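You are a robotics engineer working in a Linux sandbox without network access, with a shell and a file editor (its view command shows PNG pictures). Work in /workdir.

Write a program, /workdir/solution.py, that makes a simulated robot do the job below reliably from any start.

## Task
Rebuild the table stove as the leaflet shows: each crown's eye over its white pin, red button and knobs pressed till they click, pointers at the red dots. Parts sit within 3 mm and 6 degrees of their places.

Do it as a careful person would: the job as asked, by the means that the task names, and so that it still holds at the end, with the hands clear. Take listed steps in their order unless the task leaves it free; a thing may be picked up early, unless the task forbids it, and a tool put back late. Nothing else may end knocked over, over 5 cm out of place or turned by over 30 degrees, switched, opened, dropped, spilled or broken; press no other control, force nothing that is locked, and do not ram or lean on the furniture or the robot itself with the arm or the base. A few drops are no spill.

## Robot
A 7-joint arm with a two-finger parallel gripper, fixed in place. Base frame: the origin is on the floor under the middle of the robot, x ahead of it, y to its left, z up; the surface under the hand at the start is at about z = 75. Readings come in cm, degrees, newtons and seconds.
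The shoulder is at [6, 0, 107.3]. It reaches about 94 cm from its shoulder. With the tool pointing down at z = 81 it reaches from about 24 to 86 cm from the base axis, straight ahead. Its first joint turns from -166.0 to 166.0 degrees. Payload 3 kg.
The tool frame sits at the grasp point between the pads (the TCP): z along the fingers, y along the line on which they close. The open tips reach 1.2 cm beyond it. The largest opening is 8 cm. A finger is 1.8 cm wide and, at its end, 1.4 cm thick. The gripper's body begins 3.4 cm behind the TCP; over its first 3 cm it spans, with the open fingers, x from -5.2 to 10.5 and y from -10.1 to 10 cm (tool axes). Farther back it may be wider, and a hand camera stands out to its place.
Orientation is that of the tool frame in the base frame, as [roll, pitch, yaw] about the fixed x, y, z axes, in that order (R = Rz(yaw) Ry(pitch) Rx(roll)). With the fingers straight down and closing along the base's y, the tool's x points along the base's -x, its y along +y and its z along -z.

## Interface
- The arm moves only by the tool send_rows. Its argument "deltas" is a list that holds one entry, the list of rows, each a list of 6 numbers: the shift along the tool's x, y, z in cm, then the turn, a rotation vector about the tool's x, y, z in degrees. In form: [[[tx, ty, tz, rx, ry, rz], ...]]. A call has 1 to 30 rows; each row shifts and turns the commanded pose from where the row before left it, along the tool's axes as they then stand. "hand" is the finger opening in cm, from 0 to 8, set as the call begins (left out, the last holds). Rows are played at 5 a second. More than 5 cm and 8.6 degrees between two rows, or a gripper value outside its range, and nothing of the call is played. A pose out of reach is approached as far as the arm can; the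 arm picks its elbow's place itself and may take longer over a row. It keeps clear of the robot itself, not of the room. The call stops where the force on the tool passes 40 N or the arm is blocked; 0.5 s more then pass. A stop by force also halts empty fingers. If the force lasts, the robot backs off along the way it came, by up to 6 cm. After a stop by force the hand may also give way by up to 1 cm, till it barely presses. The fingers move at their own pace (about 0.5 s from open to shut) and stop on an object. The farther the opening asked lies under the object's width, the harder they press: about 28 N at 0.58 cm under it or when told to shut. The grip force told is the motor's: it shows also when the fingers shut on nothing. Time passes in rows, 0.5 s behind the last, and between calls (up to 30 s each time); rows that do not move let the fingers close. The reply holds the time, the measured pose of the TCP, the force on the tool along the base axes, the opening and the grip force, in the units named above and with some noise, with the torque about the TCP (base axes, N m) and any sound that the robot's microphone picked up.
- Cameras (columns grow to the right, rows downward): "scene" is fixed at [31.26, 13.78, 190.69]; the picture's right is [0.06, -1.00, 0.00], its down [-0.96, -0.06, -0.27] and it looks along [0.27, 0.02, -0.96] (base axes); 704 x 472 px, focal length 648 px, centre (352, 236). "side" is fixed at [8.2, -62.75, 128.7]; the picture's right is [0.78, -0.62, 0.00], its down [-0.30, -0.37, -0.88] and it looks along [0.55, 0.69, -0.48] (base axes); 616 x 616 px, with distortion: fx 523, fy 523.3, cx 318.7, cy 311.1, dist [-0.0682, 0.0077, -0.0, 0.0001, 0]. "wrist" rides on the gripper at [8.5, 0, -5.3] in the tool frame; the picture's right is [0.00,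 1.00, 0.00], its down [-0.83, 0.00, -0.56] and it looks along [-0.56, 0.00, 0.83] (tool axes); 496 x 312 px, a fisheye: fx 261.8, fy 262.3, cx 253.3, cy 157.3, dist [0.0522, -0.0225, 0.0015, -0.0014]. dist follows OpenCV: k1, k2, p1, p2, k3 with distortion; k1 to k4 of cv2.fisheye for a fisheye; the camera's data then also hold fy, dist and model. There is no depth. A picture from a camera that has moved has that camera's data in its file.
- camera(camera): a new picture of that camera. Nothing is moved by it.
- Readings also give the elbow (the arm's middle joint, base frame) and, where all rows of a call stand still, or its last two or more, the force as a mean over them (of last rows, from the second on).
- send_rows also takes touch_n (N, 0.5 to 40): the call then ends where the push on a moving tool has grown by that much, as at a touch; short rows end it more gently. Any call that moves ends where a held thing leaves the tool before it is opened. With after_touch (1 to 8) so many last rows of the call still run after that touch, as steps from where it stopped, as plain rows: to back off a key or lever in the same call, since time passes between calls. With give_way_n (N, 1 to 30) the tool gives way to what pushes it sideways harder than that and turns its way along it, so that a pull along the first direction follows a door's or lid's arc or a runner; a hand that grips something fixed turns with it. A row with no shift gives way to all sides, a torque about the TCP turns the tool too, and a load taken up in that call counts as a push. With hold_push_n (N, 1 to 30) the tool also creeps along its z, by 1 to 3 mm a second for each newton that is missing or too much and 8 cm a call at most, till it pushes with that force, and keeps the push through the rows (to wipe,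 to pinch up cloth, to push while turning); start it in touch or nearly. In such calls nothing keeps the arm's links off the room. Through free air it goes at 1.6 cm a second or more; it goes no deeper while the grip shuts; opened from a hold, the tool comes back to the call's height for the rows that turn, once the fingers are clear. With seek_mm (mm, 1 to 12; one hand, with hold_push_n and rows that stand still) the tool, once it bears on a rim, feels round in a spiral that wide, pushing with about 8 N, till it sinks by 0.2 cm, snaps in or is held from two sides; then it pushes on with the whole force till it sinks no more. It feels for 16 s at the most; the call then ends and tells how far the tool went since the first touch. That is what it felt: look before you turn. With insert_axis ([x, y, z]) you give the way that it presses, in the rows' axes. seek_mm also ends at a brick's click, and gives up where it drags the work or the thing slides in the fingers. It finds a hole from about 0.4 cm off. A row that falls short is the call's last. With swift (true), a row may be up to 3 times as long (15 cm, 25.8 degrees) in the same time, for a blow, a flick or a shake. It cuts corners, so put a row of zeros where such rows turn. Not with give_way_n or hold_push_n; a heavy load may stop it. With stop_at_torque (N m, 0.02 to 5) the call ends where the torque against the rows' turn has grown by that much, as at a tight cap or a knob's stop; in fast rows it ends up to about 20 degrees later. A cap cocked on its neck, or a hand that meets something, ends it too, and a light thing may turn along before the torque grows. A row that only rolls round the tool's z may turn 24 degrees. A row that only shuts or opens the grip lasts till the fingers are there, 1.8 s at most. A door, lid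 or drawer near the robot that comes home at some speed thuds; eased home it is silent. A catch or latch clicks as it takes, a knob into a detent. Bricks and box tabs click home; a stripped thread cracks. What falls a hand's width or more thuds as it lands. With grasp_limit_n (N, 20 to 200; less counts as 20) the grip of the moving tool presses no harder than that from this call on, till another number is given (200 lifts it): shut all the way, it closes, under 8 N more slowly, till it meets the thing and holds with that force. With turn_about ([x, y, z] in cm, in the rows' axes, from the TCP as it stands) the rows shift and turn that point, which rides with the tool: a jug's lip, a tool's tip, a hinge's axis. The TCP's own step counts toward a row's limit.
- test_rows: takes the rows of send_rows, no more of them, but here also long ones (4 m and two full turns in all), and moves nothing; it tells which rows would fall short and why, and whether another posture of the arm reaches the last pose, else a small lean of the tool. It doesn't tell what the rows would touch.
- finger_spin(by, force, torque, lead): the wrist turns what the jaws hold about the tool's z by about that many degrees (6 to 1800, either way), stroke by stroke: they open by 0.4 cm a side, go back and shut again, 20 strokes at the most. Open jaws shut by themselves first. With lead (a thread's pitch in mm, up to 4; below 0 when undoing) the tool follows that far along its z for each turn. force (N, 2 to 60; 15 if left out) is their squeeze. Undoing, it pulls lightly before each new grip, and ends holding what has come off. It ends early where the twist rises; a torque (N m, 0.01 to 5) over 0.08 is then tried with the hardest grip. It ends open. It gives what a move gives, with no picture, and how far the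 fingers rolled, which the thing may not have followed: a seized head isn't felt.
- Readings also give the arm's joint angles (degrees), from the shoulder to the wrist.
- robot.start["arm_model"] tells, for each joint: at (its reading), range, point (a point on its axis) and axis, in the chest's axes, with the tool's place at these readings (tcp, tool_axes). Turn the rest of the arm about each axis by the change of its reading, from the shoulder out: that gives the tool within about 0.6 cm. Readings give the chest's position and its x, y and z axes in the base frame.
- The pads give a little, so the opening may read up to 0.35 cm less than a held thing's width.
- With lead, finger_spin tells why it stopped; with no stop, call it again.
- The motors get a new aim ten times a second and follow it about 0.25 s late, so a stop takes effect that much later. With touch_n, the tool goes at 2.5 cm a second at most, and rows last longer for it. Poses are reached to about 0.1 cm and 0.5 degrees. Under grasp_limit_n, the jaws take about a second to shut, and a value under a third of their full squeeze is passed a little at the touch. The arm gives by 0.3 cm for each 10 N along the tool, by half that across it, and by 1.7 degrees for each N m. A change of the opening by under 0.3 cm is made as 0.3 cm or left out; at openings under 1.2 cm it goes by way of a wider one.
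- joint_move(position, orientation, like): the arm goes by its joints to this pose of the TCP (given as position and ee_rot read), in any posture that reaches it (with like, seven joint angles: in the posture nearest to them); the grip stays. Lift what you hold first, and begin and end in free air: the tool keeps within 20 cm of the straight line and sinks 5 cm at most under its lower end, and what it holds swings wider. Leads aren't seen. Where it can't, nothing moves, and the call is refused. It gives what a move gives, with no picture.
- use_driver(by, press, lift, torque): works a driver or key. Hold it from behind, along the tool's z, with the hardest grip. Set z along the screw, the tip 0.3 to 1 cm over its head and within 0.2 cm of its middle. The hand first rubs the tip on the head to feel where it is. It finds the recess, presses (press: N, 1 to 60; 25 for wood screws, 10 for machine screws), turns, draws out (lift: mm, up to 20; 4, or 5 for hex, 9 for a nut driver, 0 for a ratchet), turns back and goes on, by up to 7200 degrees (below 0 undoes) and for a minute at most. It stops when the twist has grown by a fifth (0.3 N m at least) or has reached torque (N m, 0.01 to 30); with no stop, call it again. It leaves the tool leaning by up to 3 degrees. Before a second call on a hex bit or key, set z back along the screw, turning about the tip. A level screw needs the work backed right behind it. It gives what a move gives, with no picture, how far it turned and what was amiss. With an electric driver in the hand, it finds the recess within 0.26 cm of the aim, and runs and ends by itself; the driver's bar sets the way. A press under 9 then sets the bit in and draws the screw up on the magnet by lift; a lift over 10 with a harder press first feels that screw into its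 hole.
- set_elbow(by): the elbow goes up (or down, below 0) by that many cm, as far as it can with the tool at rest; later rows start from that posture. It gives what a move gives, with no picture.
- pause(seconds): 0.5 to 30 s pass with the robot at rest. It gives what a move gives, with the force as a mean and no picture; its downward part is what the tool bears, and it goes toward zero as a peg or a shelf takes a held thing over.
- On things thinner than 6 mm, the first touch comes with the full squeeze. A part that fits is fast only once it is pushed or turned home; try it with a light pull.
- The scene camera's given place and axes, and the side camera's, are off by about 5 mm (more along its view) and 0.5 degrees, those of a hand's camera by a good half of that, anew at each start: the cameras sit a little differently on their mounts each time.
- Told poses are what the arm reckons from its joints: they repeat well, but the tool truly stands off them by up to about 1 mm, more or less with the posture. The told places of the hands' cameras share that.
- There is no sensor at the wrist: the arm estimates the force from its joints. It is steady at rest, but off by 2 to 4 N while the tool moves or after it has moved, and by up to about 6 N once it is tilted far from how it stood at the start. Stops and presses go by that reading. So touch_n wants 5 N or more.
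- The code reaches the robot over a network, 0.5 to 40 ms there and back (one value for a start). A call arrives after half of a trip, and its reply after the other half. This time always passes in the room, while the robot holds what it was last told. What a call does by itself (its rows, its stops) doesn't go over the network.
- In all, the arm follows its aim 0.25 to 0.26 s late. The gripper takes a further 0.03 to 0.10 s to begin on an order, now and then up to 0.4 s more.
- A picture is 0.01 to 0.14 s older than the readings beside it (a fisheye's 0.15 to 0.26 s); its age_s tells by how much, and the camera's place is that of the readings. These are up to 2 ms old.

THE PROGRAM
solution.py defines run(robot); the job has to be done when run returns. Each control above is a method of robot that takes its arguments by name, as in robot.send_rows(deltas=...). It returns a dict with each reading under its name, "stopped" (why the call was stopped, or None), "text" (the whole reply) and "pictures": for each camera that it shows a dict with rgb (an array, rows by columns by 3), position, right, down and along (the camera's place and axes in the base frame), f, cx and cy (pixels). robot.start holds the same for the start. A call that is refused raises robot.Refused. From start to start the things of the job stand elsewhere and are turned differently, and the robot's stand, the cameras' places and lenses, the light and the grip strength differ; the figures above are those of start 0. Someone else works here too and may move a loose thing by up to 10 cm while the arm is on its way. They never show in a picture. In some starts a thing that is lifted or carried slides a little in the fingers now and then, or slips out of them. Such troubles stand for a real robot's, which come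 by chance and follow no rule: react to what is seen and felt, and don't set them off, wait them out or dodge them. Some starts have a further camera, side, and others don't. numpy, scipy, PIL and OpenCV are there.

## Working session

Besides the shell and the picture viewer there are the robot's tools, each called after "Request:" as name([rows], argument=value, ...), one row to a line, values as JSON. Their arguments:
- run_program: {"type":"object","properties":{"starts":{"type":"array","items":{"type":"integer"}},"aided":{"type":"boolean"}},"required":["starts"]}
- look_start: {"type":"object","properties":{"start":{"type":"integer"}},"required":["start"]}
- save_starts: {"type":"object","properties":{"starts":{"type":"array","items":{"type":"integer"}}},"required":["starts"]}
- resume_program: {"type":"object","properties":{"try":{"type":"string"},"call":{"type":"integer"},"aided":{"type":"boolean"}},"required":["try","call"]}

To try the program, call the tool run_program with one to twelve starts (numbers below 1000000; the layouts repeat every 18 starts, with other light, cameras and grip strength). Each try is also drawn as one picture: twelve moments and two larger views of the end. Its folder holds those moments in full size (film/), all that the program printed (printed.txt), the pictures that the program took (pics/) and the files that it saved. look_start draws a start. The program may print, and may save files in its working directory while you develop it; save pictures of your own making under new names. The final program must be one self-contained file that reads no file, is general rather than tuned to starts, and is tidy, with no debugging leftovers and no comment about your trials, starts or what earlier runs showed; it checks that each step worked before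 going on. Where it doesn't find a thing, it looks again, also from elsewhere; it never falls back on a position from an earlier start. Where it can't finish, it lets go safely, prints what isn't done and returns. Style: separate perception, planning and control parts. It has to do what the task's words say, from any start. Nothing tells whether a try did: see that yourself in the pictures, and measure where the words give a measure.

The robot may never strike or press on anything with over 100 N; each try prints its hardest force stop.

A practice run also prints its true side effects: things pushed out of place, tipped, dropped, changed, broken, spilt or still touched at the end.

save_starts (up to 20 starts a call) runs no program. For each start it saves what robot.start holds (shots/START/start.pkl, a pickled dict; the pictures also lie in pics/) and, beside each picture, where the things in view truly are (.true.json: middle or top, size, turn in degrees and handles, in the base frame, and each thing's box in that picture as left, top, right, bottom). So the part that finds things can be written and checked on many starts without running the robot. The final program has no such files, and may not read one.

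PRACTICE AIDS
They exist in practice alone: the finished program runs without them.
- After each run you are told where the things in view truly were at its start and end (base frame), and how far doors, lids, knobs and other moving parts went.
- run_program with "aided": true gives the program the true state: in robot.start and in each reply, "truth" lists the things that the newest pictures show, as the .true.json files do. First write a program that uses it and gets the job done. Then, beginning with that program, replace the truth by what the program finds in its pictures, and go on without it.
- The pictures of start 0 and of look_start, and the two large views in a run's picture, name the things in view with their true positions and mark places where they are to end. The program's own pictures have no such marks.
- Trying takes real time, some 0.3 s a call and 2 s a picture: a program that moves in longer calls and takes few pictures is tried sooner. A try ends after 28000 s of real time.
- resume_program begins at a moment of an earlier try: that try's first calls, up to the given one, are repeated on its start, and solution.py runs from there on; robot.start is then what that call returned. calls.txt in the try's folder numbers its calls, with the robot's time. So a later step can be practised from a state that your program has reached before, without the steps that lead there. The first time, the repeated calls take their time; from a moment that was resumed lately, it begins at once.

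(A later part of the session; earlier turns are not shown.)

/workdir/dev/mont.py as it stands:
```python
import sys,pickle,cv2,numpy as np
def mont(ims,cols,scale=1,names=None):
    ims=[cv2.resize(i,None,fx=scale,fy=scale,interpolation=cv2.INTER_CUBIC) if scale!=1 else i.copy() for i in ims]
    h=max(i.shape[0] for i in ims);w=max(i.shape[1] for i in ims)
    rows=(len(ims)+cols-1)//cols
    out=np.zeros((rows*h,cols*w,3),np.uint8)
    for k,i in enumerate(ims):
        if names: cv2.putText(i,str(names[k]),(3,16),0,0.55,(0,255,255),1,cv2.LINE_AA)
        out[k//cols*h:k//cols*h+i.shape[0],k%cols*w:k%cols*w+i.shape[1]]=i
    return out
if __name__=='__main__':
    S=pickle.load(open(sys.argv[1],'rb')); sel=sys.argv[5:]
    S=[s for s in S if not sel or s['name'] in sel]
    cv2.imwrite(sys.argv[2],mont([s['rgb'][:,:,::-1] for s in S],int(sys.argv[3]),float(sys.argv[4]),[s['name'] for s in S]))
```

```bash
cd /workdir; cat src/g_task.py
```

```text
# ============================================================================
# The job: look, take, carry, seat and check each part in turn
# ============================================================================

ATTEMPTS = 9
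ENTRY = {RING: 0.5, LARGE_CROWN: 0.9, SMALL_CROWN: 0.9, LARGE_LID: 0.7, SMALL_LID: 0.7,
         SUPPORT: 0.7, KNOB: 1.4, BUTTON: 1.0}  # height over its seat at which a part begins to engage
CLICKING = (KNOB, BUTTON)
AT_A_GLANCE, ON_CLOSE_LOOK, ON_INSPECTION = (0.26, 0.28, 3.5), (0.32, 0.38, 5.0), (0.4, 0.6, 6.0)


def misplacement(part, stove):
    """How far a part is off its seat: sideways (cm), upwards at its rim (cm) and in turn (degrees)."""
    error = inverse(stove @ part.seat) @ part.pose
    height = error[2, 3] + part.kind.radius * math.sin(math.radians(min(lean_of(error), 90)))
    twisted = abs(wrap(yaw_of(error), part.kind.period)) if part.kind.period else 0.0
    return np.array([math.hypot(*carry(error, part.kind.middle)[:2]), height, twisted])


class Job:
    def __init__(self, robot):
        self.arm = Arm(robot)
        self.cameras = Cameras(robot, self.arm)
        self.place = Workplace()
        self.first_view = View(robot.start["pictures"]["scene"])
        self.held = self.grasp = self.goal = None
        self.shunned, self.side, self.disturbed = [], -1, False

    # ---- getting about ------------------------------------------------------

    def room(self, *without):
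        return Room(self.place, self.arm.shoulder, self.held, *without)

    def travel(self, goal):
        if self.arm.elbow_drift > (75 if self.held else 48):
            self.arm.draw_in(Posture(self.arm.shoulder, self.arm.pose).bearing)
        load = self.held and carry(inverse(self.grasp.hold), cloud_of(self.held.kind.model, 1.0))
        legs = route(self.room(), self.arm.pose, self.arm.roll, goal, self.arm.width, load)
        if legs is None:
            raise Setback("there is no free way")
        for leg in legs:
            try:
                self.arm.follow(leg)
            finally:
                self.check_grip()

    def park(self):
        """Move the arm out of the scene camera's sight."""
        if self.place.board is None:
            ahead = carry(self.first_view.frame, (0, 0, 110))
            self.arm.draw_in(math.degrees(math.atan2(ahead[1], ahead[0])) + 75 * self.side)
        else:
            self.travel(drawn_in(yaw_of(self.place.board) + 90 + 65 * self.side))

    # ---- looking -------------------------------------------------------------

    def views_of(self, point, distance, tilts):
        """Wrist pictures of a point from different sides, as far as the arm gets there."""
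        self.arm.grip(8.0)
        views = []
        for tool in viewpoints(self.room(), self.cameras.mount, point, distance, tilts, self.arm.heading):
            self.travel(tool)
            views.append(self.cameras.wrist())
        return views

    def read_furniture(self, view, stove):
        """Note the stove, the board and the leaflet as a scene picture shows them."""
        board = find_board(view, stove)
        if board.score < CREDIBLE and self.place.board is None:
            raise Setback("the board is not to be seen")
        if board.score >= CREDIBLE:
            self.place.board = board.pose
        self.place.move_stove(stove)
        leaflet = find_leaflet(view, self.place.board)
        self.place.leaflet = leaflet.pose if leaflet.score > CREDIBLE else leaflet_stand(self.place.board)

    def get_bearings(self):
        """Find the stove, then calibrate both cameras on it."""
        view = self.first_view
        for _ in range(4):
            try:
                stove = find_stove(view)
                if stove.score < CREDIBLE:
                    raise Setback("the stove is not to be seen")
                self.read_furniture(view, stove.pose)
                self.calibrate_wrist_camera()
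                self.calibrate_scene_camera()
                return
            except Setback as setback:
                print(f"Looking again: {setback}.")
                self.park()
                self.side = -self.side
                view = self.cameras.view("scene")
        raise Setback("the stove was not found")

    def calibrate_wrist_camera(self):
        views = self.views_of(self.place.stove[:3, 3], 25, (0, -20, 20, 0, 20, -20))
        if len(views) < 3:
            raise Setback("the stove is out of reach")
        rough = best_fits(FITTINGS, [self.place.stove], views, 3.0, leeway(1, 1, 1, 2, 2, 3), 2, reaches=COARSE)[0]
        stove, correction = calibrate(views, rough.pose)
        if min(rate(FITTINGS, stove, [view]) for view in views) < CREDIBLE:
            raise Setback("the stove is not where it was seen")
        self.cameras.corrections["wrist"] = correction
        self.place.move_stove(stove)

    def calibrate_scene_camera(self):
        self.park()
        view, stove = self.cameras.view("scene"), self.place.stove
        seen = best_fits(FITTINGS, [stove], [view], 2.5, leeway(2, 2, 1.5, 0.01, 0.01, 1))[0]
        if seen.score < CREDIBLE:
            raise Setback("the stove is not where it was seen")
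        view.place(stove @ inverse(seen.pose) @ view.frame)
        self.cameras.corrections["scene"] = inverse(view.told) @ view.frame
        self.read_furniture(view, stove)
        self.place.take_stock(view)

    def survey(self):
        """Look over the whole table again; returns the picture."""
        self.park()
        view = self.cameras.view("scene")
        masked = [view.behind(self.place.seated_bodies())]
        if fit(FITTINGS, self.place.stove, masked, leeway(0.1, 0.1, 0.1, 0.1, 0.1, 0.2), least=0.2).score < CONVINCING:
            self.find_moved_stove(view)
        self.read_furniture(view, self.place.stove)
        self.place.take_stock(view)
        return view

    def find_moved_stove(self, view):
        self.place.move_stove(find_stove(view, self.place.seated_solids()).pose)
        if not self.track_stove(self.views_of(self.place.stove[:3, 3], 30, (0, 0))):
            raise Setback("the stove is not to be seen")

    def track_stove(self, views, about=np.eye(4)):
        """Measure the stove anew, most exactly around a place on it; False if it isn't there."""
        if not views:
            return False
        views = [view.behind(self.place.part_bodies()) for view in views]
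        slack = leeway(0.15, 0.15, *((0.1, 0.15, 0.15) if len(views) > 1 else (0.01, 0.02, 0.02)), 0.3)
        found = fit(FITTINGS, self.place.stove, views, slack, about, least=0.1)
        if found.score < CONVINCING:
            found = by_score([found, *best_fits(FITTINGS, [self.place.stove], views, 2.0, leeway(1, 1, 0.4, 2, 2, 3),
                                                about=about, reaches=COARSE, least=0.1)])[0]
        if found.score >= CREDIBLE:
            self.place.move_stove(found.pose)
        return found.score >= CREDIBLE

    def track_board(self, views, point):
        """Measure the board anew, most exactly around a point."""
        views = [view.behind(self.place.bodies()) for view in views]
        found = fit(BOARD, self.place.board, views, leeway(0.1, 0.1, 0.002, 0.002, 0.002, 0.1),
                    pose(carry(inverse(self.place.board), point)), least=0.05)
        if found.score > CONVINCING:
            self.place.board = found.pose

    def examine(self, part, point):
        """Look closely at a point, from further sides if the part's turn is in doubt; True if it is there."""
        kind, views = part.kind, []
        for tilts in ((0, 0), (-12, -12, -12)):
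            views += self.views_of(point, 17 + kind.radius, tilts)
            if not views:
                return False
            self.track_board(views, point)
            masked = [view.behind(self.place.fixed_bodies(part)) for view in views]
            found = find_near(part, point, masked, self.place)
            middle = carry(found.pose, kind.middle)
            if (found.score < CREDIBLE or np.linalg.norm(middle - point) > 7
                    or any(p.seated and p.kind is kind and p.overlaps(kind, middle) for p in self.place.parts)):
                return False
            self.place.note(part, found.pose)
            if marks_seen(kind, found.pose, masked) > CREDIBLE:
                break
            point = middle
        return True

    def search_views(self):
        """Pictures that between them show the whole table: from either side, then with the wrist camera."""
        yield self.survey()
        self.side = -self.side
        yield self.survey()
        for spot in sorted(self.place.spots(27), key=lambda point: np.linalg.norm(point - self.place.stove[:3, 3])):
            yield from self.views_of(spot, 38, (0,))

    def locate(self, part):
        """Find a loose part: where it was last seen, else wherever a picture suggests."""
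        if part.pose is not None and self.examine(part, part.middle):
            return
        part.pose, tried = None, []
        for view in self.search_views():
            fresh = distinct([*tried, *self.place.candidates(part, view)], 2.0)[len(tried):]
            for point in fresh[:2]:
                tried.append(point)
                if self.examine(part, point):
                    return
        part.pose = None
        raise Setback("it is not to be seen")

    # ---- taking and holding ----------------------------------------------------

    def approach(self, part, plan):
        """Bring the hand over a part and look once more; False if it lies otherwise than planned."""
        grasp, source = plan
        self.travel(backed_off(source @ grasp.take, 4.0))
        view = self.cameras.wrist().behind(self.place.fixed_bodies(part))
        found = refit(part.kind, source, [view], leeway(0.12, 0.12, 0.05, 0.4, 0.4, 0.6), grasp.take)
        if found.score < (FAINT + CREDIBLE) / 2:
            raise Setback("it is no longer where it was")
        part.pose = found.pose
        return gap(found.pose, source)[1] < 6

    def take(self, part, targets=None, least=0.1):
        """Pick up a part so that it can be brought to one of the target poses; False if there is no way."""
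        for _ in range(3):
            plan = plan_grasp(self.room(part), part, targets, self.shunned, least)
            if plan is None:
                return False
            if self.approach(part, plan):
                self.close_on(part, plan.grasp)
                self.lift(4.5)
                return True
        raise Setback("it is not clear how it lies")

    def close_on(self, part, grasp):
        goal = part.pose @ grasp.take
        self.arm.follow(straight(self.arm.pose, backed_off(goal, 2.5)), hand=grasp.opening)
        self.arm.settle(backed_off(goal, 2.4))
        for _ in range(2):
            way = goal[:3, 3] - self.arm.pose[:3, 3]
            if np.linalg.norm(way) > 0.25:
                self.arm.feel(way, 0.25, TOUCH_FORCE + 1)
        if gap(self.arm.pose, goal)[0] > 0.35:
            self.shunned.append(goal)
            raise Setback("the hand met something on its way down")
        self.arm.grip(0.0)
        if self.arm.empty or abs(self.arm.width - grasp.width) > (0.8 if part.kind.wide else 0.4):
            raise Setback("the fingers did not close on it")
        self.held, self.grasp, part.seated = part, grasp, False

    def lift(self, height):
        part = self.held
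        stopped = self.arm.feel(height * (part.pose[:3, 2] if lean_of(part.pose) < 5 else UP), 0.5, 2 * TOUCH_FORCE)
        self.check_grip()
        if stopped:
            self.release()
            raise Setback("it does not come away")

    def check_grip(self):
        """Notice a part that has left the fingers; it is first looked for under the hand."""
        if self.held and (self.arm.empty or self.arm.width < self.grasp.width - 0.9):
            self.held.pose = self.place.flat_on_ground(self.arm.pose @ inverse(self.grasp.hold))
            self.held, self.disturbed = None, True
            raise Setback("it slipped out of the fingers")

    def look_at_hand(self):
        """Measure how the part sits in the fingers; returns the picture."""
        view = self.cameras.wrist()
        self.check_grip()
        found = find_in_hand(self.held.kind, self.arm.pose, self.grasp.hold, view)
        if found.score < FAINT:
            raise Setback("it does not sit in the fingers as it should")
        self.held.pose = found.pose
        self.grasp = self.grasp._replace(hold=inverse(found.pose) @ self.arm.pose)
        return view

    def release(self):
        """Open the fingers where they are and draw them clear."""
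        self.held.pose, self.held = self.arm.pose @ inverse(self.grasp.hold), None
        self.arm.grip(release_opening(self.grasp))
        self.arm.follow(straight(self.arm.pose, backed_off(self.arm.pose, 5.5), 1.2))

    def set_down(self):
        """Stand the held part on a free spot."""
        part, room = self.held, self.room()
        part.pose = self.arm.pose @ inverse(self.grasp.hold)
        resting = plan_set_down(room, part.kind, self.grasp, free_spots(self.place, room, part)[:16:4])
        if resting is None:
            raise Setback("there is no place to set it down")
        self.travel(shift(z=3.0) @ resting @ self.grasp.hold)
        idle = self.arm.rest()
        self.arm.feel(-UP * 3.2, 0.2)
        self.check_grip()
        self.arm.ease(-UP, idle)
        self.release()
        part.pose = self.place.flat_on_ground(part.pose)

    def let_go(self):
        """Get back to an empty, open hand above the work."""
        try:
            self.check_grip()
            if self.held:
                self.disturbed = True
                self.arm.play(straight(self.arm.pose, shift(z=2.5) @ self.arm.pose, 1.0))
                self.set_down()
        except Setback as setback:
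            print(f"Letting go: {setback}.")
        if self.held:
            self.arm.feel(-UP * (self.arm.pose[2, 3] - TABLE_LEVEL), 0.4)
            self.held.pose, self.held = self.arm.pose @ inverse(self.grasp.hold), None
        self.arm.grip(min(8.0, max(self.arm.opening, self.arm.width + 1.0, 1.3)))
        if self.arm.pose[2, 3] < TABLE_LEVEL + 25:
            self.arm.play(straight(self.arm.pose, backed_off(self.arm.pose, 4.0), 1.2))

    # ---- seating ---------------------------------------------------------------

    def seats(self, part):
        return twins(part.kind, self.place.stove @ part.seat)

    def over_seat(self, part, height):
        """The tool's pose that holds the part at a height over its seat."""
        twin = min(self.seats(part), key=lambda T: gap(T, self.goal)[1])
        if not part.kind.period:
            twin = twin @ turn("z", yaw_of(inverse(twin) @ self.goal))
        return twin @ shift(z=height) @ self.grasp.hold

    def bring_to_seat(self, part):
        """Carry the held part over its seat."""
        _, self.goal = plan_release(self.room(), part.kind, self.seats(part), self.grasp)
        if self.goal is None:
            raise Setback("it can't be seated as it is held")
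        self.travel(self.over_seat(part, ENTRY[part.kind] + 2.5))

    def line_up(self, part):
        """Hold the part just over its seat, judging both in the same picture."""
        height = ENTRY[part.kind] + 0.7
        for _ in range(6):
            planned = self.grasp.hold
            if not self.track_stove([self.look_at_hand()], part.seat):
                raise Setback("the stove is not where it was seen")
            distance, angle = gap(self.arm.pose, self.over_seat(part, height))
            if distance < 0.3 and angle < 2:
                return
            if gap(planned, self.grasp.hold)[1] > 8:
                self.bring_to_seat(part)
            else:
                self.arm.settle(self.over_seat(part, height), DESCENT_SHIFT)

    def insert(self, part):
        """Lower the part into its seat by touch; True if it went home."""
        self.arm.settle(self.over_seat(part, ENTRY[part.kind] + 0.3))
        down, home = -self.place.stove[:3, 2], self.over_seat(part, 0.0)[:3, 3]
        idle, self.arm.clicks = self.arm.rest(), 0

        def way_left():
            return (home - self.arm.pose[:3, 3]) @ down

        for force in (TOUCH_FORCE, TOUCH_FORCE + 1):
            if way_left() > 0.2:
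                self.arm.feel(down * (way_left() + 0.2), 0.1, force)
        self.check_grip()
        if way_left() > 0.4 and not part.kind.wide:
            self.arm.seek(down)
            self.check_grip()
        done = way_left() < (0.33 if part.kind.wide else 0.4)
        if done and part.kind in CLICKING:
            self.arm.press_until_click(down, idle)
            done = self.arm.clicks > 0
        self.arm.ease(down, idle)
        return done

    def seat(self, part):
        self.look_at_hand()
        self.bring_to_seat(part)
        for _ in range(4):
            self.line_up(part)
            if self.insert(part):
                self.release()
                return
            self.arm.feel(self.place.stove[:3, 2], 0.4, 2 * TOUCH_FORCE)
            self.arm.settle(self.over_seat(part, ENTRY[part.kind] + 0.7), DESCENT_SHIFT)
        raise Setback("it does not go into its seat")

    # ---- checking ----------------------------------------------------------------

    def sits_well(self, part, views, limits):
        """Judge from pictures whether a part is on its seat, its marks included."""
        kind, views = part.kind, [view.behind(self.place.bodies(part)) for view in views]
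        found = fit_turn(kind, self.place.stove @ part.seat, views, leeway(0.3, 0.3, 0.15, 2, 2, 4), pose(kind.middle), 0.15)
        if found.score < CREDIBLE or marks_seen(kind, found.pose, views) < FAINT:
            return False
        part.pose = found.pose
        return bool((misplacement(part, self.place.stove) < limits).all())

    def passes_close_look(self, part, limits):
        middle = carry(self.place.stove @ part.seat, part.kind.middle)
        views = self.views_of(middle, 17 + part.kind.radius, (0, 0, 0))
        return self.track_stove(views, part.seat) and self.sits_well(part, views, limits)

    def verify(self, part):
        """Check the seating from where the hand is and, in doubt, from more sides."""
        self.arm.grip(8.0)
        views = [self.cameras.wrist()]
        return (self.track_stove(views, part.seat) and self.sits_well(part, views, AT_A_GLANCE)
                or self.passes_close_look(part, ON_CLOSE_LOOK))

    def inspect(self):
        """Look the stove over; a part that no longer sits right counts as loose again."""
        for _ in range(2):
            views = self.views_of(self.place.stove[:3, 3], 28, (0, 0, 0))
            if self.track_stove(views):
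                break
            self.survey()
        else:
            raise Setback("the stove is not to be seen")
        for part in reversed(self.place.parts):
            if part.seated and share_in_sight(part.kind.model, part.pose,
                                              [view.behind(self.place.bodies(part)) for view in views]) > 0.3:
                part.seated = self.sits_well(part, views, ON_INSPECTION) or self.passes_close_look(part, ON_INSPECTION)
        self.disturbed = False

    # ---- the leaflet's steps -----------------------------------------------------

    def move_aside(self, part, least=0.1):
        """Stand a part upright on a free spot; False if there is no way to take it."""
        if not self.take(part, least=least):
            return False
        self.set_down()
        return True

    def make_room(self, part):
        """For a part that can't be seated from where it lies: move it, or else what hems it in."""
        if self.move_aside(part):
            return
        for other in self.place.neighbours(part):
            if plan_grasp(self.room(part, other), part, shunned=self.shunned):
                self.locate(other)
                if self.move_aside(other):
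                    return
        self.shunned = []
        if not self.move_aside(part, least=-0.3):
            raise Setback("no grasp is in reach")

    def advance(self, part):
        """Seat a part, or do what has to be done first."""
        self.locate(part)
        if self.disturbed:
            self.inspect()
            if part is not self.next_part():
                return
        for other in self.place.in_the_way(part):
            other.seated = False
            self.locate(other)
            self.make_room(other)
            return
        if not self.take(part, self.seats(part)):
            self.make_room(part)
            return
        self.seat(part)
        part.seated = self.verify(part)
        if not part.seated:
            self.disturbed = True
            raise Setback("it does not sit right")

    def next_part(self):
        return next((part for part in self.place.parts if not part.seated), None)

    def rebuild(self):
        self.get_bearings()
        attempts = collections.Counter()
        while attempts[part := self.next_part()] < ATTEMPTS:
            attempts[part] += 1
            try:
                if part is None:
                    self.inspect()
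                    if self.next_part() is None:
                        return
                else:
                    self.advance(part)
            except Setback as setback:
                print(f"The {part.name if part else 'last look'}: {setback}.")
                self.let_go()
        raise Setback("too many attempts have failed")


def run(robot):
    job = Job(robot)
    try:
        job.rebuild()
        job.park()
    except (Setback, robot.Refused) as setback:
        print(f"Stopped: {setback}.")
        job.let_go()
    missing = [part.name for part in job.place.parts if not part.seated]
    print(f"Not done: {', '.join(missing)}." if missing else "The stove is rebuilt.")
```

```bash
cd /workdir; ls runs/029_start1; grep -n "" runs/029_start1/log.txt | sed -n 1,200p | cut -c1-220
```

```text
calls.txt
film
film.png
log.txt
pics
printed.txt
rec.pkl
solution.py
1:#0 t0 find_stove 0.84 (62.61 20.76 81.69 yaw -89.6 lean 0.4)
2:#20 t36 calibrate 6 views stove (61.71 20.94 81.74 yaw -89.7 lean 0.1) corr [0.03 0.07 -0.22 | -0.2 0.2 -0.1] rates [0.83, 0.8, 0.77, 0.78, 0.77, 0.85]
3:#22 t42 take_stock left drip ring (56.32 55.91 75.86 yaw -0.1 lean 3.0); right drip ring (54.68 -20.34 75.97 yaw -0.0 lean 1.1); large crown (76.74 44.58 76.20 yaw -115.1 lean 0.4); small crown (77.02 -2.67 76.20 yaw -
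4:#29 t68   fit in track_board score 0.78 change [-0.03 0.27 -0.00 | -0.0 0.0 -0.1]
5:#29 t68   identify 2 views score 0.68 marks 1.00 (56.47 55.92 76.22 yaw -0.3 lean 0.9)
6:#29 t68   fit in find_near score 0.68 change [0.00 0.00 0.02 | -0.3 0.6 -0.0]
7:#29 t68 examine left drip ring at [56.3 55.9 76.6] -> True (56.48 55.92 76.22 yaw -153.7 lean 0.7)
8:#29 t68 plan_grasp left drip ring cost 0.0 [0.00 -5.86 1.96 | 0.0 -23.5 178.5] head 96 lean 14 reach 60.1 bend 30 roll -27
9:#33 t74   refit score 0.76 marks 1.00 change [-0.13 0.06 -0.04 | 0.6 0.2 0.2]
10:#41 t84 find_in_hand score 0.65 change [-0.27 0.03 -0.07 | -0.2 2.2 6.5] width 0.18
11:#46 t92 find_in_hand score 0.66 change [0.06 0.11 -0.05 | 0.2 -0.4 -0.8] width 0.18
12:#46 t92   fit in track_stove score 0.79 change [0.04 0.15 0.05 | -0.0 -0.0 -0.0]
13:#50 t96 find_in_hand score 0.71 change [-0.05 -0.09 0.11 | 0.1 0.1 0.5] width 0.18
14:#50 t96   fit in track_stove score 0.75 change [-0.03 0.00 0.02 | -0.0 0.0 0.0]
15:#54 t102 insert left drip ring True left [0.05 0.11 0.02 | 0.2 -0.0 0.1] head 14 lean 29 reach 62.7 bend 64 roll 42 j7 45.6
16:#59 t108   fit in track_stove score 0.76 change [-0.01 -0.01 -0.02 | -0.0 0.0 0.0]
17:#59 t108 sits_well left drip ring True 1v [-0.01 -0.05 -0.10 | -0.0 -0.1 0.0] sight 0.74
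18:#59 t108 advance ==== left drip ring True
19:#66 t118   fit in track_board score 0.49 change [-0.25 0.01 -0.00 | -0.0 0.0 0.0]
20:#66 t118   identify 2 views score 0.77 marks 1.00 (54.44 -20.13 76.17 yaw -0.3 lean 0.7)
21:#66 t118   fit in find_near score 0.77 change [0.00 0.00 -0.03 | -0.5 0.1 -0.1]
22:#66 t118 examine right drip ring at [ 54.7 -20.3  76.7] -> True (54.45 -20.13 76.17 yaw -106.5 lean 0.5)
23:#66 t118 plan_grasp right drip ring cost 0.0 [0.00 -5.86 1.96 | 15.0 0.0 0.0] head 33 lean 15 reach 54.0 bend 47 roll -68
24:#70 t124   refit score 0.78 marks 1.00 change [0.00 0.02 0.01 | 0.3 -0.3 0.1]
25:#77 t133 find_in_hand score 0.68 change [0.09 -0.02 -0.13 | 0.4 -0.3 -1.0] width 0.27
26:#82 t142 find_in_hand score 0.66 change [0.01 -0.04 -0.06 | -0.3 -0.0 0.1] width 0.27
27:#82 t142   fit in track_stove score 0.73 change [0.06 -0.13 -0.05 | 0.0 0.0 -0.0]
28:#86 t146 find_in_hand score 0.71 change [-0.01 0.04 0.08 | -0.3 -0.1 -0.0] width 0.27
29:#86 t146   fit in track_stove score 0.67 change [-0.02 0.02 0.01 | -0.0 0.0 0.0]
30:#90 t153 insert right drip ring True left [-0.01 -0.04 0.08 | -0.0 -0.2 -0.1] head 71 lean 29 reach 66.6 bend 83 roll -70 j7 -65.5
31:#95 t159   fit in track_stove score 0.75 change [0.02 -0.02 -0.00 | -0.0 0.0 0.0]
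32:#95 t159 sits_well right drip ring True 1v [-0.03 -0.03 -0.09 | -0.0 0.1 0.0] sight 0.75
33:#95 t159 advance ==== right drip ring True
34:#102 t167   fit in track_board score 0.89 change [0.05 -0.15 0.00 | -0.0 -0.0 0.2]
35:#102 t167   identify 2 views score 0.66 marks 0.61 (76.85 44.48 76.29 yaw -114.2 lean 1.0)
36:#102 t167   fit in find_near score 0.65 change [-0.03 0.01 0.08 | -0.0 -0.3 -0.0]
37:#102 t167 examine large crown at [76.7 44.6 77.2] -> True (76.86 44.50 76.28 yaw -114.2 lean 0.3)
38:#102 t167 plan_grasp large crown cost 0.6 [0.21 -0.25 2.30 | 18.1 -8.5 129.0] head 16 lean 16 reach 70.4 bend 43 roll 22
39:#106 t172   refit score 0.73 marks 0.19 change [0.02 -0.00 -0.02 | 0.1 -0.4 -0.2]
40:#114 t182 find_in_hand score 0.75 change [0.05 0.03 0.07 | 0.6 0.5 -1.3] width 5.43
41:#118 t186 find_in_hand score 0.78 change [0.02 -0.03 -0.02 | 0.1 -0.1 0.3] width 5.4
42:#118 t186   fit in track_stove score 0.71 change [-0.05 0.08 0.01 | -0.0 -0.0 0.1]
43:#122 t190 find_in_hand score 0.77 change [-0.01 -0.01 -0.01 | -0.3 -0.2 0.5] width 5.4
44:#122 t190   fit in track_stove score 0.73 change [-0.04 0.01 0.01 | -0.0 -0.0 0.0]
45:#126 t195    ! stopped in row 10: the force on the tool changed by as much  None [64.75, 29.56, 84.99] [1.0, -0.2, -0.8] 5.4 
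46:#128 t198 insert large crown True left [-0.03 0.05 -0.03 | 0.0 -0.0 0.0] head 41 lean 16 reach 52.1 bend 18 roll -23 j7 -14.2
47:#133 t204   fit in track_stove score 0.77 change [0.04 -0.01 -0.02 | -0.0 0.0 0.0]
48:#133 t204   turn in sits_well score 0.72 marks 0.39 change [-0.10 0.02 -0.00 | -0.1 -0.1 -2.8]
49:#133 t204 sits_well large crown True 1v [-0.10 0.02 -0.00 | -0.1 -0.1 -2.8] sight 1.00
50:#133 t204 advance ==== large crown True
51:#139 t214   fit in track_board score 0.41 change [-0.13 -0.04 0.00 | -0.0 -0.0 0.2]
52:#139 t214   identify 2 views score 0.61 marks 0.57 (76.83 -2.60 76.24 yaw -64.6 lean 1.7)
53:#139 t214   fit in find_near score 0.60 change [0.04 -0.01 0.05 | 0.0 0.0 0.2]
54:#139 t214 examine small crown at [77.  -2.7 77.2] -> True (76.84 -2.64 76.25 yaw -64.5 lean 0.1)
55:#139 t214 plan_grasp small crown cost 0.0 [0.05 0.07 2.35 | -4.4 -2.3 -124.9] head 171 lean 4 reach 64.1 bend 51 roll -173
56:#143 t218   refit score 0.72 marks 0.55 change [-0.03 0.03 0.03 | 0.2 -0.1 -0.5]
57:#150 t227 find_in_hand score 0.82 change [-0.08 0.00 -0.05 | -0.1 0.0 -0.2] width 4.11
58:#154 t232 find_in_hand score 0.77 change [-0.02 -0.01 -0.01 | 0.4 -0.3 0.1] width 4.11
59:#154 t232   fit in track_stove score 0.64 change [-0.04 -0.12 -0.00 | -0.0 -0.0 -0.0]
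60:#158 t236 find_in_hand score 0.76 change [0.04 0.03 -0.01 | 0.3 0.4 0.8] width 4.11
61:#158 t236   fit in track_stove score 0.62 change [-0.01 0.01 0.00 | -0.0 -0.0 -0.0]
62:#161 t242    ! stopped in row 15: the force on the tool changed by as much  None [65.11, 12.16, 84.71] [1.0, 0.3, 1.4] 4.11 
63:#161 t242 insert small crown True left [0.03 -0.02 -0.07 | 0.0 0.0 -0.2] head 145 lean 4 reach 52.5 bend 40 roll -137 j7 -123.3
64:#166 t247   fit in track_stove score 0.73 change [0.01 -0.00 -0.00 | 0.0 -0.0 -0.0]
65:#166 t247   turn in sits_well score 0.65 marks 0.66 change [0.05 0.04 0.05 | 0.7 -0.3 -0.2]
66:#166 t247 sits_well small crown True 1v [0.05 0.04 0.05 | 0.7 -0.3 -0.2] sight 0.97
67:#166 t247 advance ==== small crown True
68:#172 t257   fit in track_board score 0.81 change [-0.03 -0.01 -0.00 | 0.0 -0.0 -0.2]
69:#172 t257   identify 2 views score 0.52 marks 1.00 (68.15 44.53 76.16 yaw -0.0 lean 1.3)
70:#172 t257   fit in find_near score 0.52 change [0.00 0.01 -0.04 | -0.0 0.1 -0.0]
71:#172 t257   identify 2 views score 0.52 marks 1.00 (68.15 44.53 76.16 yaw 0.1 lean 1.4)
72:#172 t257 examine large lid at [68.  44.5 76.9] -> True (68.16 44.53 76.16 yaw -158.8 lean 0.1)
73:#172 t257 plan_grasp large lid cost 0.0 [0.08 0.00 1.98 | 0.0 4.0 0.0] head 101 lean 4 reach 68.9 bend 58 roll -63
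74:#176 t264   refit score 0.69 marks 1.00 change [0.01 -0.04 -0.02 | 0.0 0.7 0.0]
75:#184 t274 find_in_hand score 0.76 change [0.04 -0.03 -0.02 | -0.3 0.7 -0.2] width 5.46
76:#188 t279 find_in_hand score 0.83 change [-0.04 0.04 0.09 | -0.3 -0.6 -0.0] width 5.46
77:#188 t279   fit in track_stove score 0.76 change [0.00 0.13 0.02 | -0.0 -0.0 -0.0]
78:#192 t282 find_in_hand score 0.81 change [0.03 -0.04 -0.04 | 0.0 0.4 -0.1] width 5.46
79:#192 t282   fit in track_stove score 0.77 change [0.00 -0.02 0.00 | 0.0 -0.0 0.0]
80:#196 t288    ! stopped in row 12: the force on the tool changed by as much  None [65.11, 29.9, 85.62] [0.0, 0.6, 0.3] 5.46 
81:#196 t288 insert large lid True left [-0.04 -0.04 -0.14 | 0.0 -0.0 -0.3] head 111 lean 5 reach 57.9 bend 46 roll -79 j7 -70.2
82:#201 t294   fit in track_stove score 0.77 change [0.00 -0.01 0.01 | 0.0 -0.0 -0.0]
83:#201 t294 sits_well large lid True 1v [0.08 0.09 0.06 | 0.8 -2.4 0.0] sight 1.00
84:#201 t294 advance ==== large lid True
85:#207 t302   fit in track_board score 0.90 change [-0.20 -0.26 -0.00 | 0.0 0.0 0.1]
86:#207 t302   identify 2 views score 0.88 marks 1.00 (68.14 -2.65 76.18 yaw 0.0 lean 0.4)
87:#207 t302   fit in find_near score 0.88 change [0.00 0.00 -0.02 | -0.0 0.0 -0.0]
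88:#207 t302 examine small lid at [68.3 -2.7 77. ] -> True (68.14 -2.64 76.18 yaw -140.5 lean 0.0)
89:#207 t302 plan_grasp small lid cost 0.0 [-0.08 0.00 1.98 | 0.0 -4.0 0.0] head 79 lean 4 reach 53.9 bend 32 roll -89
90:#211 t307   refit score 0.89 marks 1.00 change [0.06 -0.01 -0.01 | 0.1 0.3 -0.0]
91:#219 t317 find_in_hand score 0.70 change [0.09 -0.06 0.07 | 0.4 0.0 0.1] width 4.08
92:#223 t322 find_in_hand score 0.74 change [0.07 0.08 -0.82 | -0.5 2.1 -0.6] width 4.05
93:#223 t322   fit in track_stove score 0.66 change [0.02 -0.13 -0.03 | 0.0 -0.0 0.1]
94:#226 t324 find_in_hand score 0.68 change [-0.15 0.02 0.24 | 0.1 -1.8 -0.2] width 4.05
95:#226 t324   fit in track_stove score 0.67 change [-0.01 0.02 0.01 | -0.0 0.0 -0.0]
96:#227 t326    ! stopped in row 1: the held thing left the tool; the commande None [65.0, 12.19, 87.1] [0.6, -0.1, -0.3] 0.0 
97:#227 t326 >>> The small lid: the arm was stopped (stopped in row 1: the held thing left the tool; the commanded pose is now the measured one).
98:#227 t326 >>> Letting go: it slipped out of the fingers.
99:#236 t336   fit in track_board score 0.89 change [0.06 0.06 -0.00 | -0.0 0.0 0.0]
100:#236 t336   identify 2 views score 0.40 marks 1.00 (65.21 12.19 83.26 yaw 0.0 lean 7.0)
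101:#236 t336   fit in find_near score 0.34 change [0.24 0.16 0.01 | 0.0 0.0 -0.0]
102:#236 t336   identify 2 views score 0.65 marks 1.00 (65.96 15.92 81.41 yaw -4.6 lean 90.7)
103:#236 t336 examine small lid at [65.1 12.2 82.5] -> True (65.96 15.92 81.41 yaw 69.0 lean 90.7)
104:#245 t348   fit in track_stove score 0.76 change [0.01 0.03 -0.02 | 0.0 -0.0 -0.1]
105:#245 t348 sits_well large lid True 3v [0.02 0.13 -0.05 | 5.4 0.3 0.0] sight 1.00
106:#245 t348   turn in sits_well score 0.40 marks 0.46 change [0.05 -0.05 0.49 | -1.1 -2.3 -2.2]
107:#245 t348 sits_well small crown False 3v [0.05 0.04 0.05 | 0.7 -0.3 -0.2] sight 1.00
108:#254 t360   fit in track_stove score 0.70 change [-0.01 -0.02 -0.01 | 0.0 0.0 0.0]
109:#254 t360   turn in sits_well score 0.36 marks 0.36 change [-0.16 -0.12 0.47 | -3.6 5.8 -1.7]
110:#254 t360 sits_well small crown False 3v [0.05 0.04 0.05 | 0.7 -0.3 -0.2] sight 0.99
111:#254 t360   turn in sits_well score 0.58 marks 0.48 change [0.01 -0.03 0.35 | -1.2 -0.7 1.4]
112:#254 t360 sits_well large crown True 3v [0.01 -0.03 0.35 | -1.2 -0.7 1.4] sight 0.60
113:#254 t360 sits_well right drip ring True 3v [0.03 0.04 -0.09 | -0.3 0.2 -0.0] sight 0.81
114:#254 t360 sits_well left drip ring True 3v [-0.04 -0.06 -0.05 | -0.4 -0.1 -0.0] sight 0.80
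115:#254 t360 inspect ==== ['small crown', 'small lid', 'left pan support', 'right pan support', 'left knob', 'right knob', 'red button']
116:#254 t360 advance ==== small lid False
117:#260 t368   fit in track_board score 0.88 change [0.21 -0.00 -0.00 | 0.0 0.0 0.1]
118:#260 t368   identify 2 views score 0.02 marks 0.24 (65.21 11.97 83.14 yaw 24.5 lean 6.9)
119:#260 t368   fit in find_near score 0.14 change [0.13 0.14 0.03 | -0.0 -0.0 4.7]
120:#260 t368   identify 2 views score 0.06 marks 0.08 (64.73 10.92 85.21 yaw -15.0 lean 130.0)
121:#260 t368 examine small crown at [65.1 12.1 83.3] -> False (65.08 12.11 82.27 yaw -89.9 lean 0.8)
122:#262 t376   fit in survey score 0.81 change [-0.01 0.01 0.01 | 0.0 -0.0 -0.0]
123:#262 t376 take_stock small crown None; small lid (65.65 12.01 81.78 yaw -0.0 lean 0.0); left pan support (73.37 56.23 76.09 yaw -9.7 lean 0.5); right pan support (78.37 -16.87 76.00 yaw 7.1 lean 4.8); left knob (60.3
124:#262 t376 candidates small crown []
125:#264 t392   fit in survey score 0.81 change [-0.01 0.01 0.01 | 0.0 -0.0 -0.0]
126:#264 t392 take_stock small crown None; small lid (65.65 12.01 81.78 yaw -0.0 lean 0.0); left pan support (73.37 56.22 76.09 yaw -9.7 lean 0.5); right pan support (78.37 -16.87 76.00 yaw 7.1 lean 4.7); left knob (60.3
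127:#264 t392 candidates small crown []
128:#267 t405 candidates small crown []
129:#270 t412 candidates small crown []
130:#273 t418 candidates small crown []
131:#276 t423 candidates small crown [[88.5, -13.8, 76.0]]
132:#285 t435   fit in track_board score 0.80 change [0.03 -0.32 0.00 | -0.0 -0.0 -0.0]
133:#285 t435   identify 2 views score 0.26 marks 0.51 (87.62 -14.45 73.66 yaw -132.6 lean 9.7)
134:#285 t435   fit in find_near score 0.16 change [-0.03 -0.01 -0.01 | -0.0 -0.0 -2.9]
135:#285 t435   identify 2 views score 0.23 marks 0.33 (89.82 -16.38 77.23 yaw -40.5 lean 112.1)
136:#285 t435 examine small crown at [ 88.5 -13.8  76. ] -> False None
137:#289 t445 candidates small crown []
138:#292 t453 candidates small crown []
139:#293 t458 draw_in 9 [8.6, -31.7, 1.0, 142.4, 0.8, 69.2, -148.9]
140:#296 t462 candidates small crown []
141:#299 t472 candidates small crown []
142:#302 t480 candidates small crown []
143:#305 t488 candidates small crown [[97.2, -16.5, 76.0]]
144:#305 t488 examine small crown at [ 97.2 -16.5  76. ] -> False None
145:#308 t497 candidates small crown []
146:#312 t508 candidates small crown []
147:#312 t508 >>> The small crown: it is not to be seen.
148:#314 t516   fit in survey score 0.81 change [-0.01 0.01 0.01 | 0.0 -0.0 -0.0]
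149:#314 t516 take_stock small crown None; small lid (65.65 12.01 81.78 yaw -0.0 lean 0.0); left pan support (73.37 56.23 76.09 yaw -9.7 lean 0.5); right pan support (78.37 -16.87 76.01 yaw 7.1 lean 4.8); left knob (60.3
150:#314 t516 candidates small crown []
151:#316 t530   fit in survey score 0.81 change [-0.01 0.01 0.01 | 0.0 -0.0 -0.0]
152:#316 t530 take_stock small crown None; small lid (65.65 12.01 81.78 yaw -0.0 lean 0.0); left pan support (73.37 56.23 76.09 yaw -9.7 lean 0.5); right pan support (78.37 -16.87 76.01 yaw 7.1 lean 4.8); left knob (60.3
153:#316 t530 candidates small crown []
154:#319 t545 candidates small crown []
155:#320 t549 draw_in 44 [43.2, -28.3, 5.4, 139.5, 2.8, 68.8, 92.5]
156:#323 t554 candidates small crown []
157:#326 t558 candidates small crown []
158:#329 t563 candidates small crown []
159:#332 t570 candidates small crown []
160:#335 t578 candidates small crown []
161:#336 t582 draw_in 8 [8.7, -31.7, 0.9, 142.4, 0.5, 69.2, -150.5]
162:#339 t588 candidates small crown []
163:#342 t597 candidates small crown []
164:#345 t606 candidates small crown []
165:#348 t615 candidates small crown []
166:#351 t624 candidates small crown []
167:#355 t635 candidates small crown []
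168:#355 t635 >>> The small crown: it is not to be seen.
169:#357 t641   fit in survey score 0.81 change [-0.01 0.01 0.01 | 0.0 -0.0 -0.0]
170:#357 t641 take_stock small crown None; small lid (65.65 12.01 81.78 yaw -0.0 lean 0.0); left pan support (73.38 56.23 76.08 yaw -9.7 lean 0.5); right pan support (78.37 -16.87 76.01 yaw 7.1 lean 4.8); left knob (60.3
171:#357 t641 candidates small crown []
172:#359 t655   fit in survey score 0.81 change [-0.01 0.01 0.01 | 0.0 -0.0 -0.0]
173:#359 t655 take_stock small crown None; small lid (65.65 12.01 81.78 yaw -0.0 lean 0.0); left pan support (73.38 56.23 76.08 yaw -9.7 lean 0.5); right pan support (78.37 -16.87 76.00 yaw 7.0 lean 4.8); left knob (60.3
174:#359 t655 candidates small crown []
175:#362 t668 candidates small crown []
176:#365 t673 candidates small crown []
177:#368 t679 candidates small crown []
178:#371 t685 candidates small crown []
179:#374 t692 candidates small crown []
180:#377 t701 candidates small crown []
181:#380 t707 candidates small crown []
182:#383 t716 candidates small crown [[84.5, -24.6, 76.0]]
183:#384 t720 draw_in -33 [-32.9, -30.0, -4.2, 141.0, -2.1, 68.8, -64.4]
184:#393 t732   fit in track_board score 0.46 change [-0.06 0.14 0.00 | -0.0 0.0 0.0]
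185:#393 t732   identify 2 views score 0.12 marks 0.20 (83.97 -25.11 75.41 yaw 3.4 lean 13.4)
186:#393 t732   fit in find_near score 0.16 change [0.26 -0.02 0.04 | -0.0 -0.0 3.4]
187:#393 t732   identify 2 views score 0.20 marks 0.18 (83.09 -22.69 81.11 yaw -0.6 lean 52.2)
188:#393 t732 examine small crown at [ 84.5 -24.6  76. ] -> False None
189:#397 t742 candidates small crown []
190:#400 t750 candidates small crown [[84.9, -24.6, 76.0], [83.6, -14.6, 76.0], [91.3, -26.7, 76.0], [97.5, -16.5, 76.0]]
191:#409 t760   fit in track_board score 0.83 change [-0.00 -0.33 0.00 | -0.0 0.0 -0.1]
192:#409 t760   identify 2 views score 0.11 marks 0.20 (83.09 -14.82 75.81 yaw 4.8 lean 13.0)
193:#409 t760   fit in find_near score 0.20 change [-0.03 -0.13 0.10 | -0.0 -0.0 2.7]
194:#409 t760   identify 2 views score 0.27 marks 0.43 (86.01 -15.96 76.38 yaw 152.9 lean 50.3)
195:#409 t760 examine small crown at [ 83.6 -14.6  76. ] -> False None
196:#419 t772   fit in track_board score 0.67 change [0.08 -0.06 -0.00 | 0.0 0.0 -0.0]
197:#419 t772   identify 2 views score 0.01 marks 0.21 (88.22 -25.64 79.04 yaw 5.5 lean 5.1)
198:#419 t772   fit in find_near score 0.13 change [-0.12 0.20 0.11 | 0.0 -0.0 3.9]
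199:#419 t772   identify 2 views score 0.22 marks 0.25 (88.15 -23.53 77.66 yaw -90.8 lean 79.2)
200:#419 t772 examine small crown at [ 91.3 -26.7  76. ] -> False None
```

```bash
cd /workdir; cat dev/lib.py; cat dev/q2.py; cat dev/r2.py; cat dev/r4.py
```

```text
import glob,pickle,sys,os,time
sys.path.insert(0,'/workdir/dev')
from mont import mont
for f in sorted(glob.glob('/workdir/src/*.py')): exec(compile(open(f).read(),f,'exec'))
def load(run): return {s['name']:s for s in pickle.load(open(glob.glob(f'/workdir/runs/{run}*/shots.pkl')[0],'rb'))}
def draw(view,items,centre=None,size=None,sc=3,gamma=0.65):
    im=(255*(view.rgb[:,:,::-1]/255.)**gamma).astype(np.uint8)
    o=np.zeros(2)
    if centre is not None:
        c=view.project(np.array(centre,float)); o=np.round(c-size/2)
        im=cv2.warpAffine(im,np.float32([[1,0,-o[0]],[0,1,-o[1]]]),(size,size))
    im=cv2.resize(im,None,fx=sc,fy=sc,interpolation=cv2.INTER_CUBIC)
    for m,T in items:
        ol=Outline(m,T,view,3.0)
        if not len(ol.points): continue
        ol.search(T,2.0); ms=ol.misses(T)
        for p,me,d in zip(ol.pixels(T),ol.merit,ms):
            col=(0,255,0) if me>0.4 and abs(d)<0.7 else (0,0,255)
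            q=((p-o+0.5)*sc-0.5)*8
            cv2.circle(im,(int(q[0]),int(q[1])),6,col,-1,cv2.LINE_AA,3)
    return im
def rect(view,T,half,res):
    hx,hy=(half,half) if np.isscalar(half) else half
    X,Y=np.meshgrid(np.arange(-hx,hx,res),np.arange(hy,-hy,-res))
    return np.clip(sample(view.rgb,view.project(carry(T,np.stack([X,Y,0*X],-1))))[:,:,::-1],0,255).astype(np.uint8)
import json
def st(i): return pickle.load(open(f'/workdir/shots/{i}/start.pkl','rb'))
def truth(i):
    d={}
    for f in glob.glob(f'/workdir/shots/{i}/pics/*.true.json'):
        for t in json.load(open(f))['things']: d[(t['name'],tuple(t['centre']))]=t
    return list(d.values())
def tool_of(p): return pose(p['tcp'],Rotation.from_euler('xyz',p['ee_rot'],degrees=True).as_matrix())
def P(T): return f"({T[0,3]:.2f} {T[1,3]:.2f} {T[2,3]:.2f} yaw {yaw_of(T):.1f} lean {lean_of(T):.1f})"
def U(T): u=untwist(T); return f"[{u[0]:.2f} {u[1]:.2f} {u[2]:.2f} | {np.degrees(u[3]):.1f} {np.degrees(u[4]):.1f} {np.degrees(u[5]):.1f}]"
def place_of(i):
    d=pickle.load(open('/workdir/dev/places.pkl','rb'))[i]; w=Workplace(); w.stove,w.board,w.leaflet=d['stove'],d['board'],d['leaflet']
    for p,T in zip(w.parts,d['parts']): p.pose=T
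    return w
def desc(sh,T):
    p=Posture(sh,T); l,h=lean_and_heading(T); return f"head {h:.0f} lean {np.degrees(np.linalg.norm(l)):.0f} reach {p.reach:.1f} bend {p.bend:.0f} swiv {p.swivel:.0f} roll {p.roll:.0f}"
import re
class Rec:
    def __init__(s,run):
        s.dir=glob.glob(f'/workdir/runs/{run}*')[0]; s.log=pickle.load(open(s.dir+'/rec.pkl','rb')); s.txt=open(s.dir+'/log.txt').read()
        m=re.findall(r'corr \[(.*?)\]',s.txt); u=np.array(m[-1].replace('|','').split(),float) if m else np.zeros(6); s.corr=twist(np.r_[u[:3],np.radians(u[3:])])
    def state(s,i):
        while 'position' not in s.log[i][2]: i-=1
        return s.log[i][2]
    def tool(s,i): r=s.state(i); return pose(r['position'],Rotation.from_euler('xyz',r['ee_rot'],degrees=True).as_matrix())
    def pics(s,a,b): return [i for i in range(a,min(b+1,len(s.log))) if s.log[i][0]=='camera']
    def view(s,i):
        (n,p),=s.log[i][2]['pictures'].items(); p=dict(p); p['rgb']=cv2.imdecode(p['rgb'],1)
        return View(p,s.corr).behind([(finger_shadow(s.state(i)['grip_width']),s.tool(i))]) if n=='wrist' else View(p)
def grid(ims,n,path='/workdir/v/a.png'):
    ims=list(ims)
    while len(ims)%n: ims.append(0*ims[0])
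    cv2.imwrite(path,np.vstack([np.hstack(ims[i:i+n]) for i in range(0,len(ims),n)]))
class Replay:
    class Refused(Exception): pass
    class End(Exception): pass
    def __init__(s,run,upto=10**9):
        s.rec=Rec(run); s.i=0; s.upto=upto; s.start=s._dec(s.rec.log[0][2])
    def _dec(s,o):
        o=dict(o)
        if 'pictures' in o: o['pictures']={n:{**p,'rgb':cv2.imdecode(p['rgb'],1)} for n,p in o['pictures'].items()}
        return o
    def __getattr__(s,n):
        def call(**k):
            s.i+=1
            if s.i>s.upto or s.rec.log[s.i][0]!=n: raise Replay.End(f'{s.i} {n}')
            return s._dec(s.rec.log[s.i][2])
        return call
exec(open('/workdir/dev/lib.py').read())
r=Rec(sys.argv[1]); ids=r.pics(int(sys.argv[2]),int(sys.argv[3])); print(ids)
ims=[]
for i in ids:
    v=r.view(i); im=(255*(v.rgb[:,:,::-1]/255.)**0.75).astype(np.uint8); im=cv2.resize(im,(744,468),interpolation=cv2.INTER_CUBIC); cv2.putText(im,str(i),(10,30),0,1,(0,255,0),2); ims.append(im)
grid(ims,2)
import sys; sys.path.insert(0,'dev')
import pickle
log=pickle.load(open(f'runs/{sys.argv[1]}/rec.pkl','rb'))
for i in range(int(sys.argv[2]),int(sys.argv[3])+1):
    n,k,o=log[i]
    print(i,n,{a:b for a,b in k.items() if a!='deltas'},len(k['deltas'][0]) if 'deltas' in k else '', o['text'][:700].replace('\n',' | '))
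import sys; sys.path.insert(0,'dev')
from lib import *
r=Rec(sys.argv[1])
for i in range(int(sys.argv[2]),int(sys.argv[3])+1):
    n,k,o=r.log[i]
    if n!='send_rows': print(i,n); continue
    T=r.tool(i-1)
    for row in k['deltas'][0]: T=T@twist(np.r_[row[:3],np.radians(row[3:])])
    print(i,len(k['deltas'][0]),{a:b for a,b in k.items() if a!='deltas'},'aim',np.round(T[:3,3],2),'got',o['position'],o['ee_rot'],'err',U(inverse(T)@r.tool(i)),'F',o['force'],'stop' if o['stopped'] else '')
```

```bash
cd /workdir; export OMP_NUM_THREADS=1 OPENBLAS_NUM_THREADS=1; python dev/q2.py 029_start1 218 245; cat runs/029_start1/printed.txt | tail -50 | cut -c1-300; ls runs/029_start1/ -la
```

```text
[219, 223, 226, 233, 236, 239, 242, 245]
#227 t326 >>> The small lid: the arm was stopped (stopped in row 1: the held thing left the tool; the commanded pose is now the measured one).
#227 t326 >>> Letting go: it slipped out of the fingers.
#312 t508 >>> The small crown: it is not to be seen.
#355 t635 >>> The small crown: it is not to be seen.
#428 t795 >>> The small crown: it is not to be seen.
#476 t937 >>> The small crown: it is not to be seen.
#550 t1102 >>> The small crown: it is not to be seen.
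#598 t1245 >>> The small crown: it is not to be seen.
#678 t1422 >>> The small crown: it is not to be seen.
#730 t1568 >>> The small crown: it is not to be seen.
#730 t1568 >>> Stopped: too many attempts have failed.
#730 t1568 >>> Not done: small crown, small lid, left pan support, right pan support, left knob, right knob, red button.
total 54944
drwxr-xr-x  4 agent agent     4096 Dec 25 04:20 .
drwxr-xr-x 52 agent agent     4096 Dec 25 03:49 ..
-rw-r--r--  1 agent agent    15571 Jan  1  1970 calls.txt
drwxr-xr-x  2 agent agent     4096 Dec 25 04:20 film
-rw-r--r--  1 agent agent  1559895 Jan  1  1970 film.png
-rw-r--r--  1 agent agent    29899 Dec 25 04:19 log.txt
drwxr-xr-x  2 agent agent    20480 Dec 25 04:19 pics
-rw-r--r--  1 agent agent      804 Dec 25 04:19 printed.txt
-rw-r--r--  1 agent agent 54510177 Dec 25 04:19 rec.pkl
-rw-r--r--  1 agent agent   100871 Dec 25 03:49 solution.py
```

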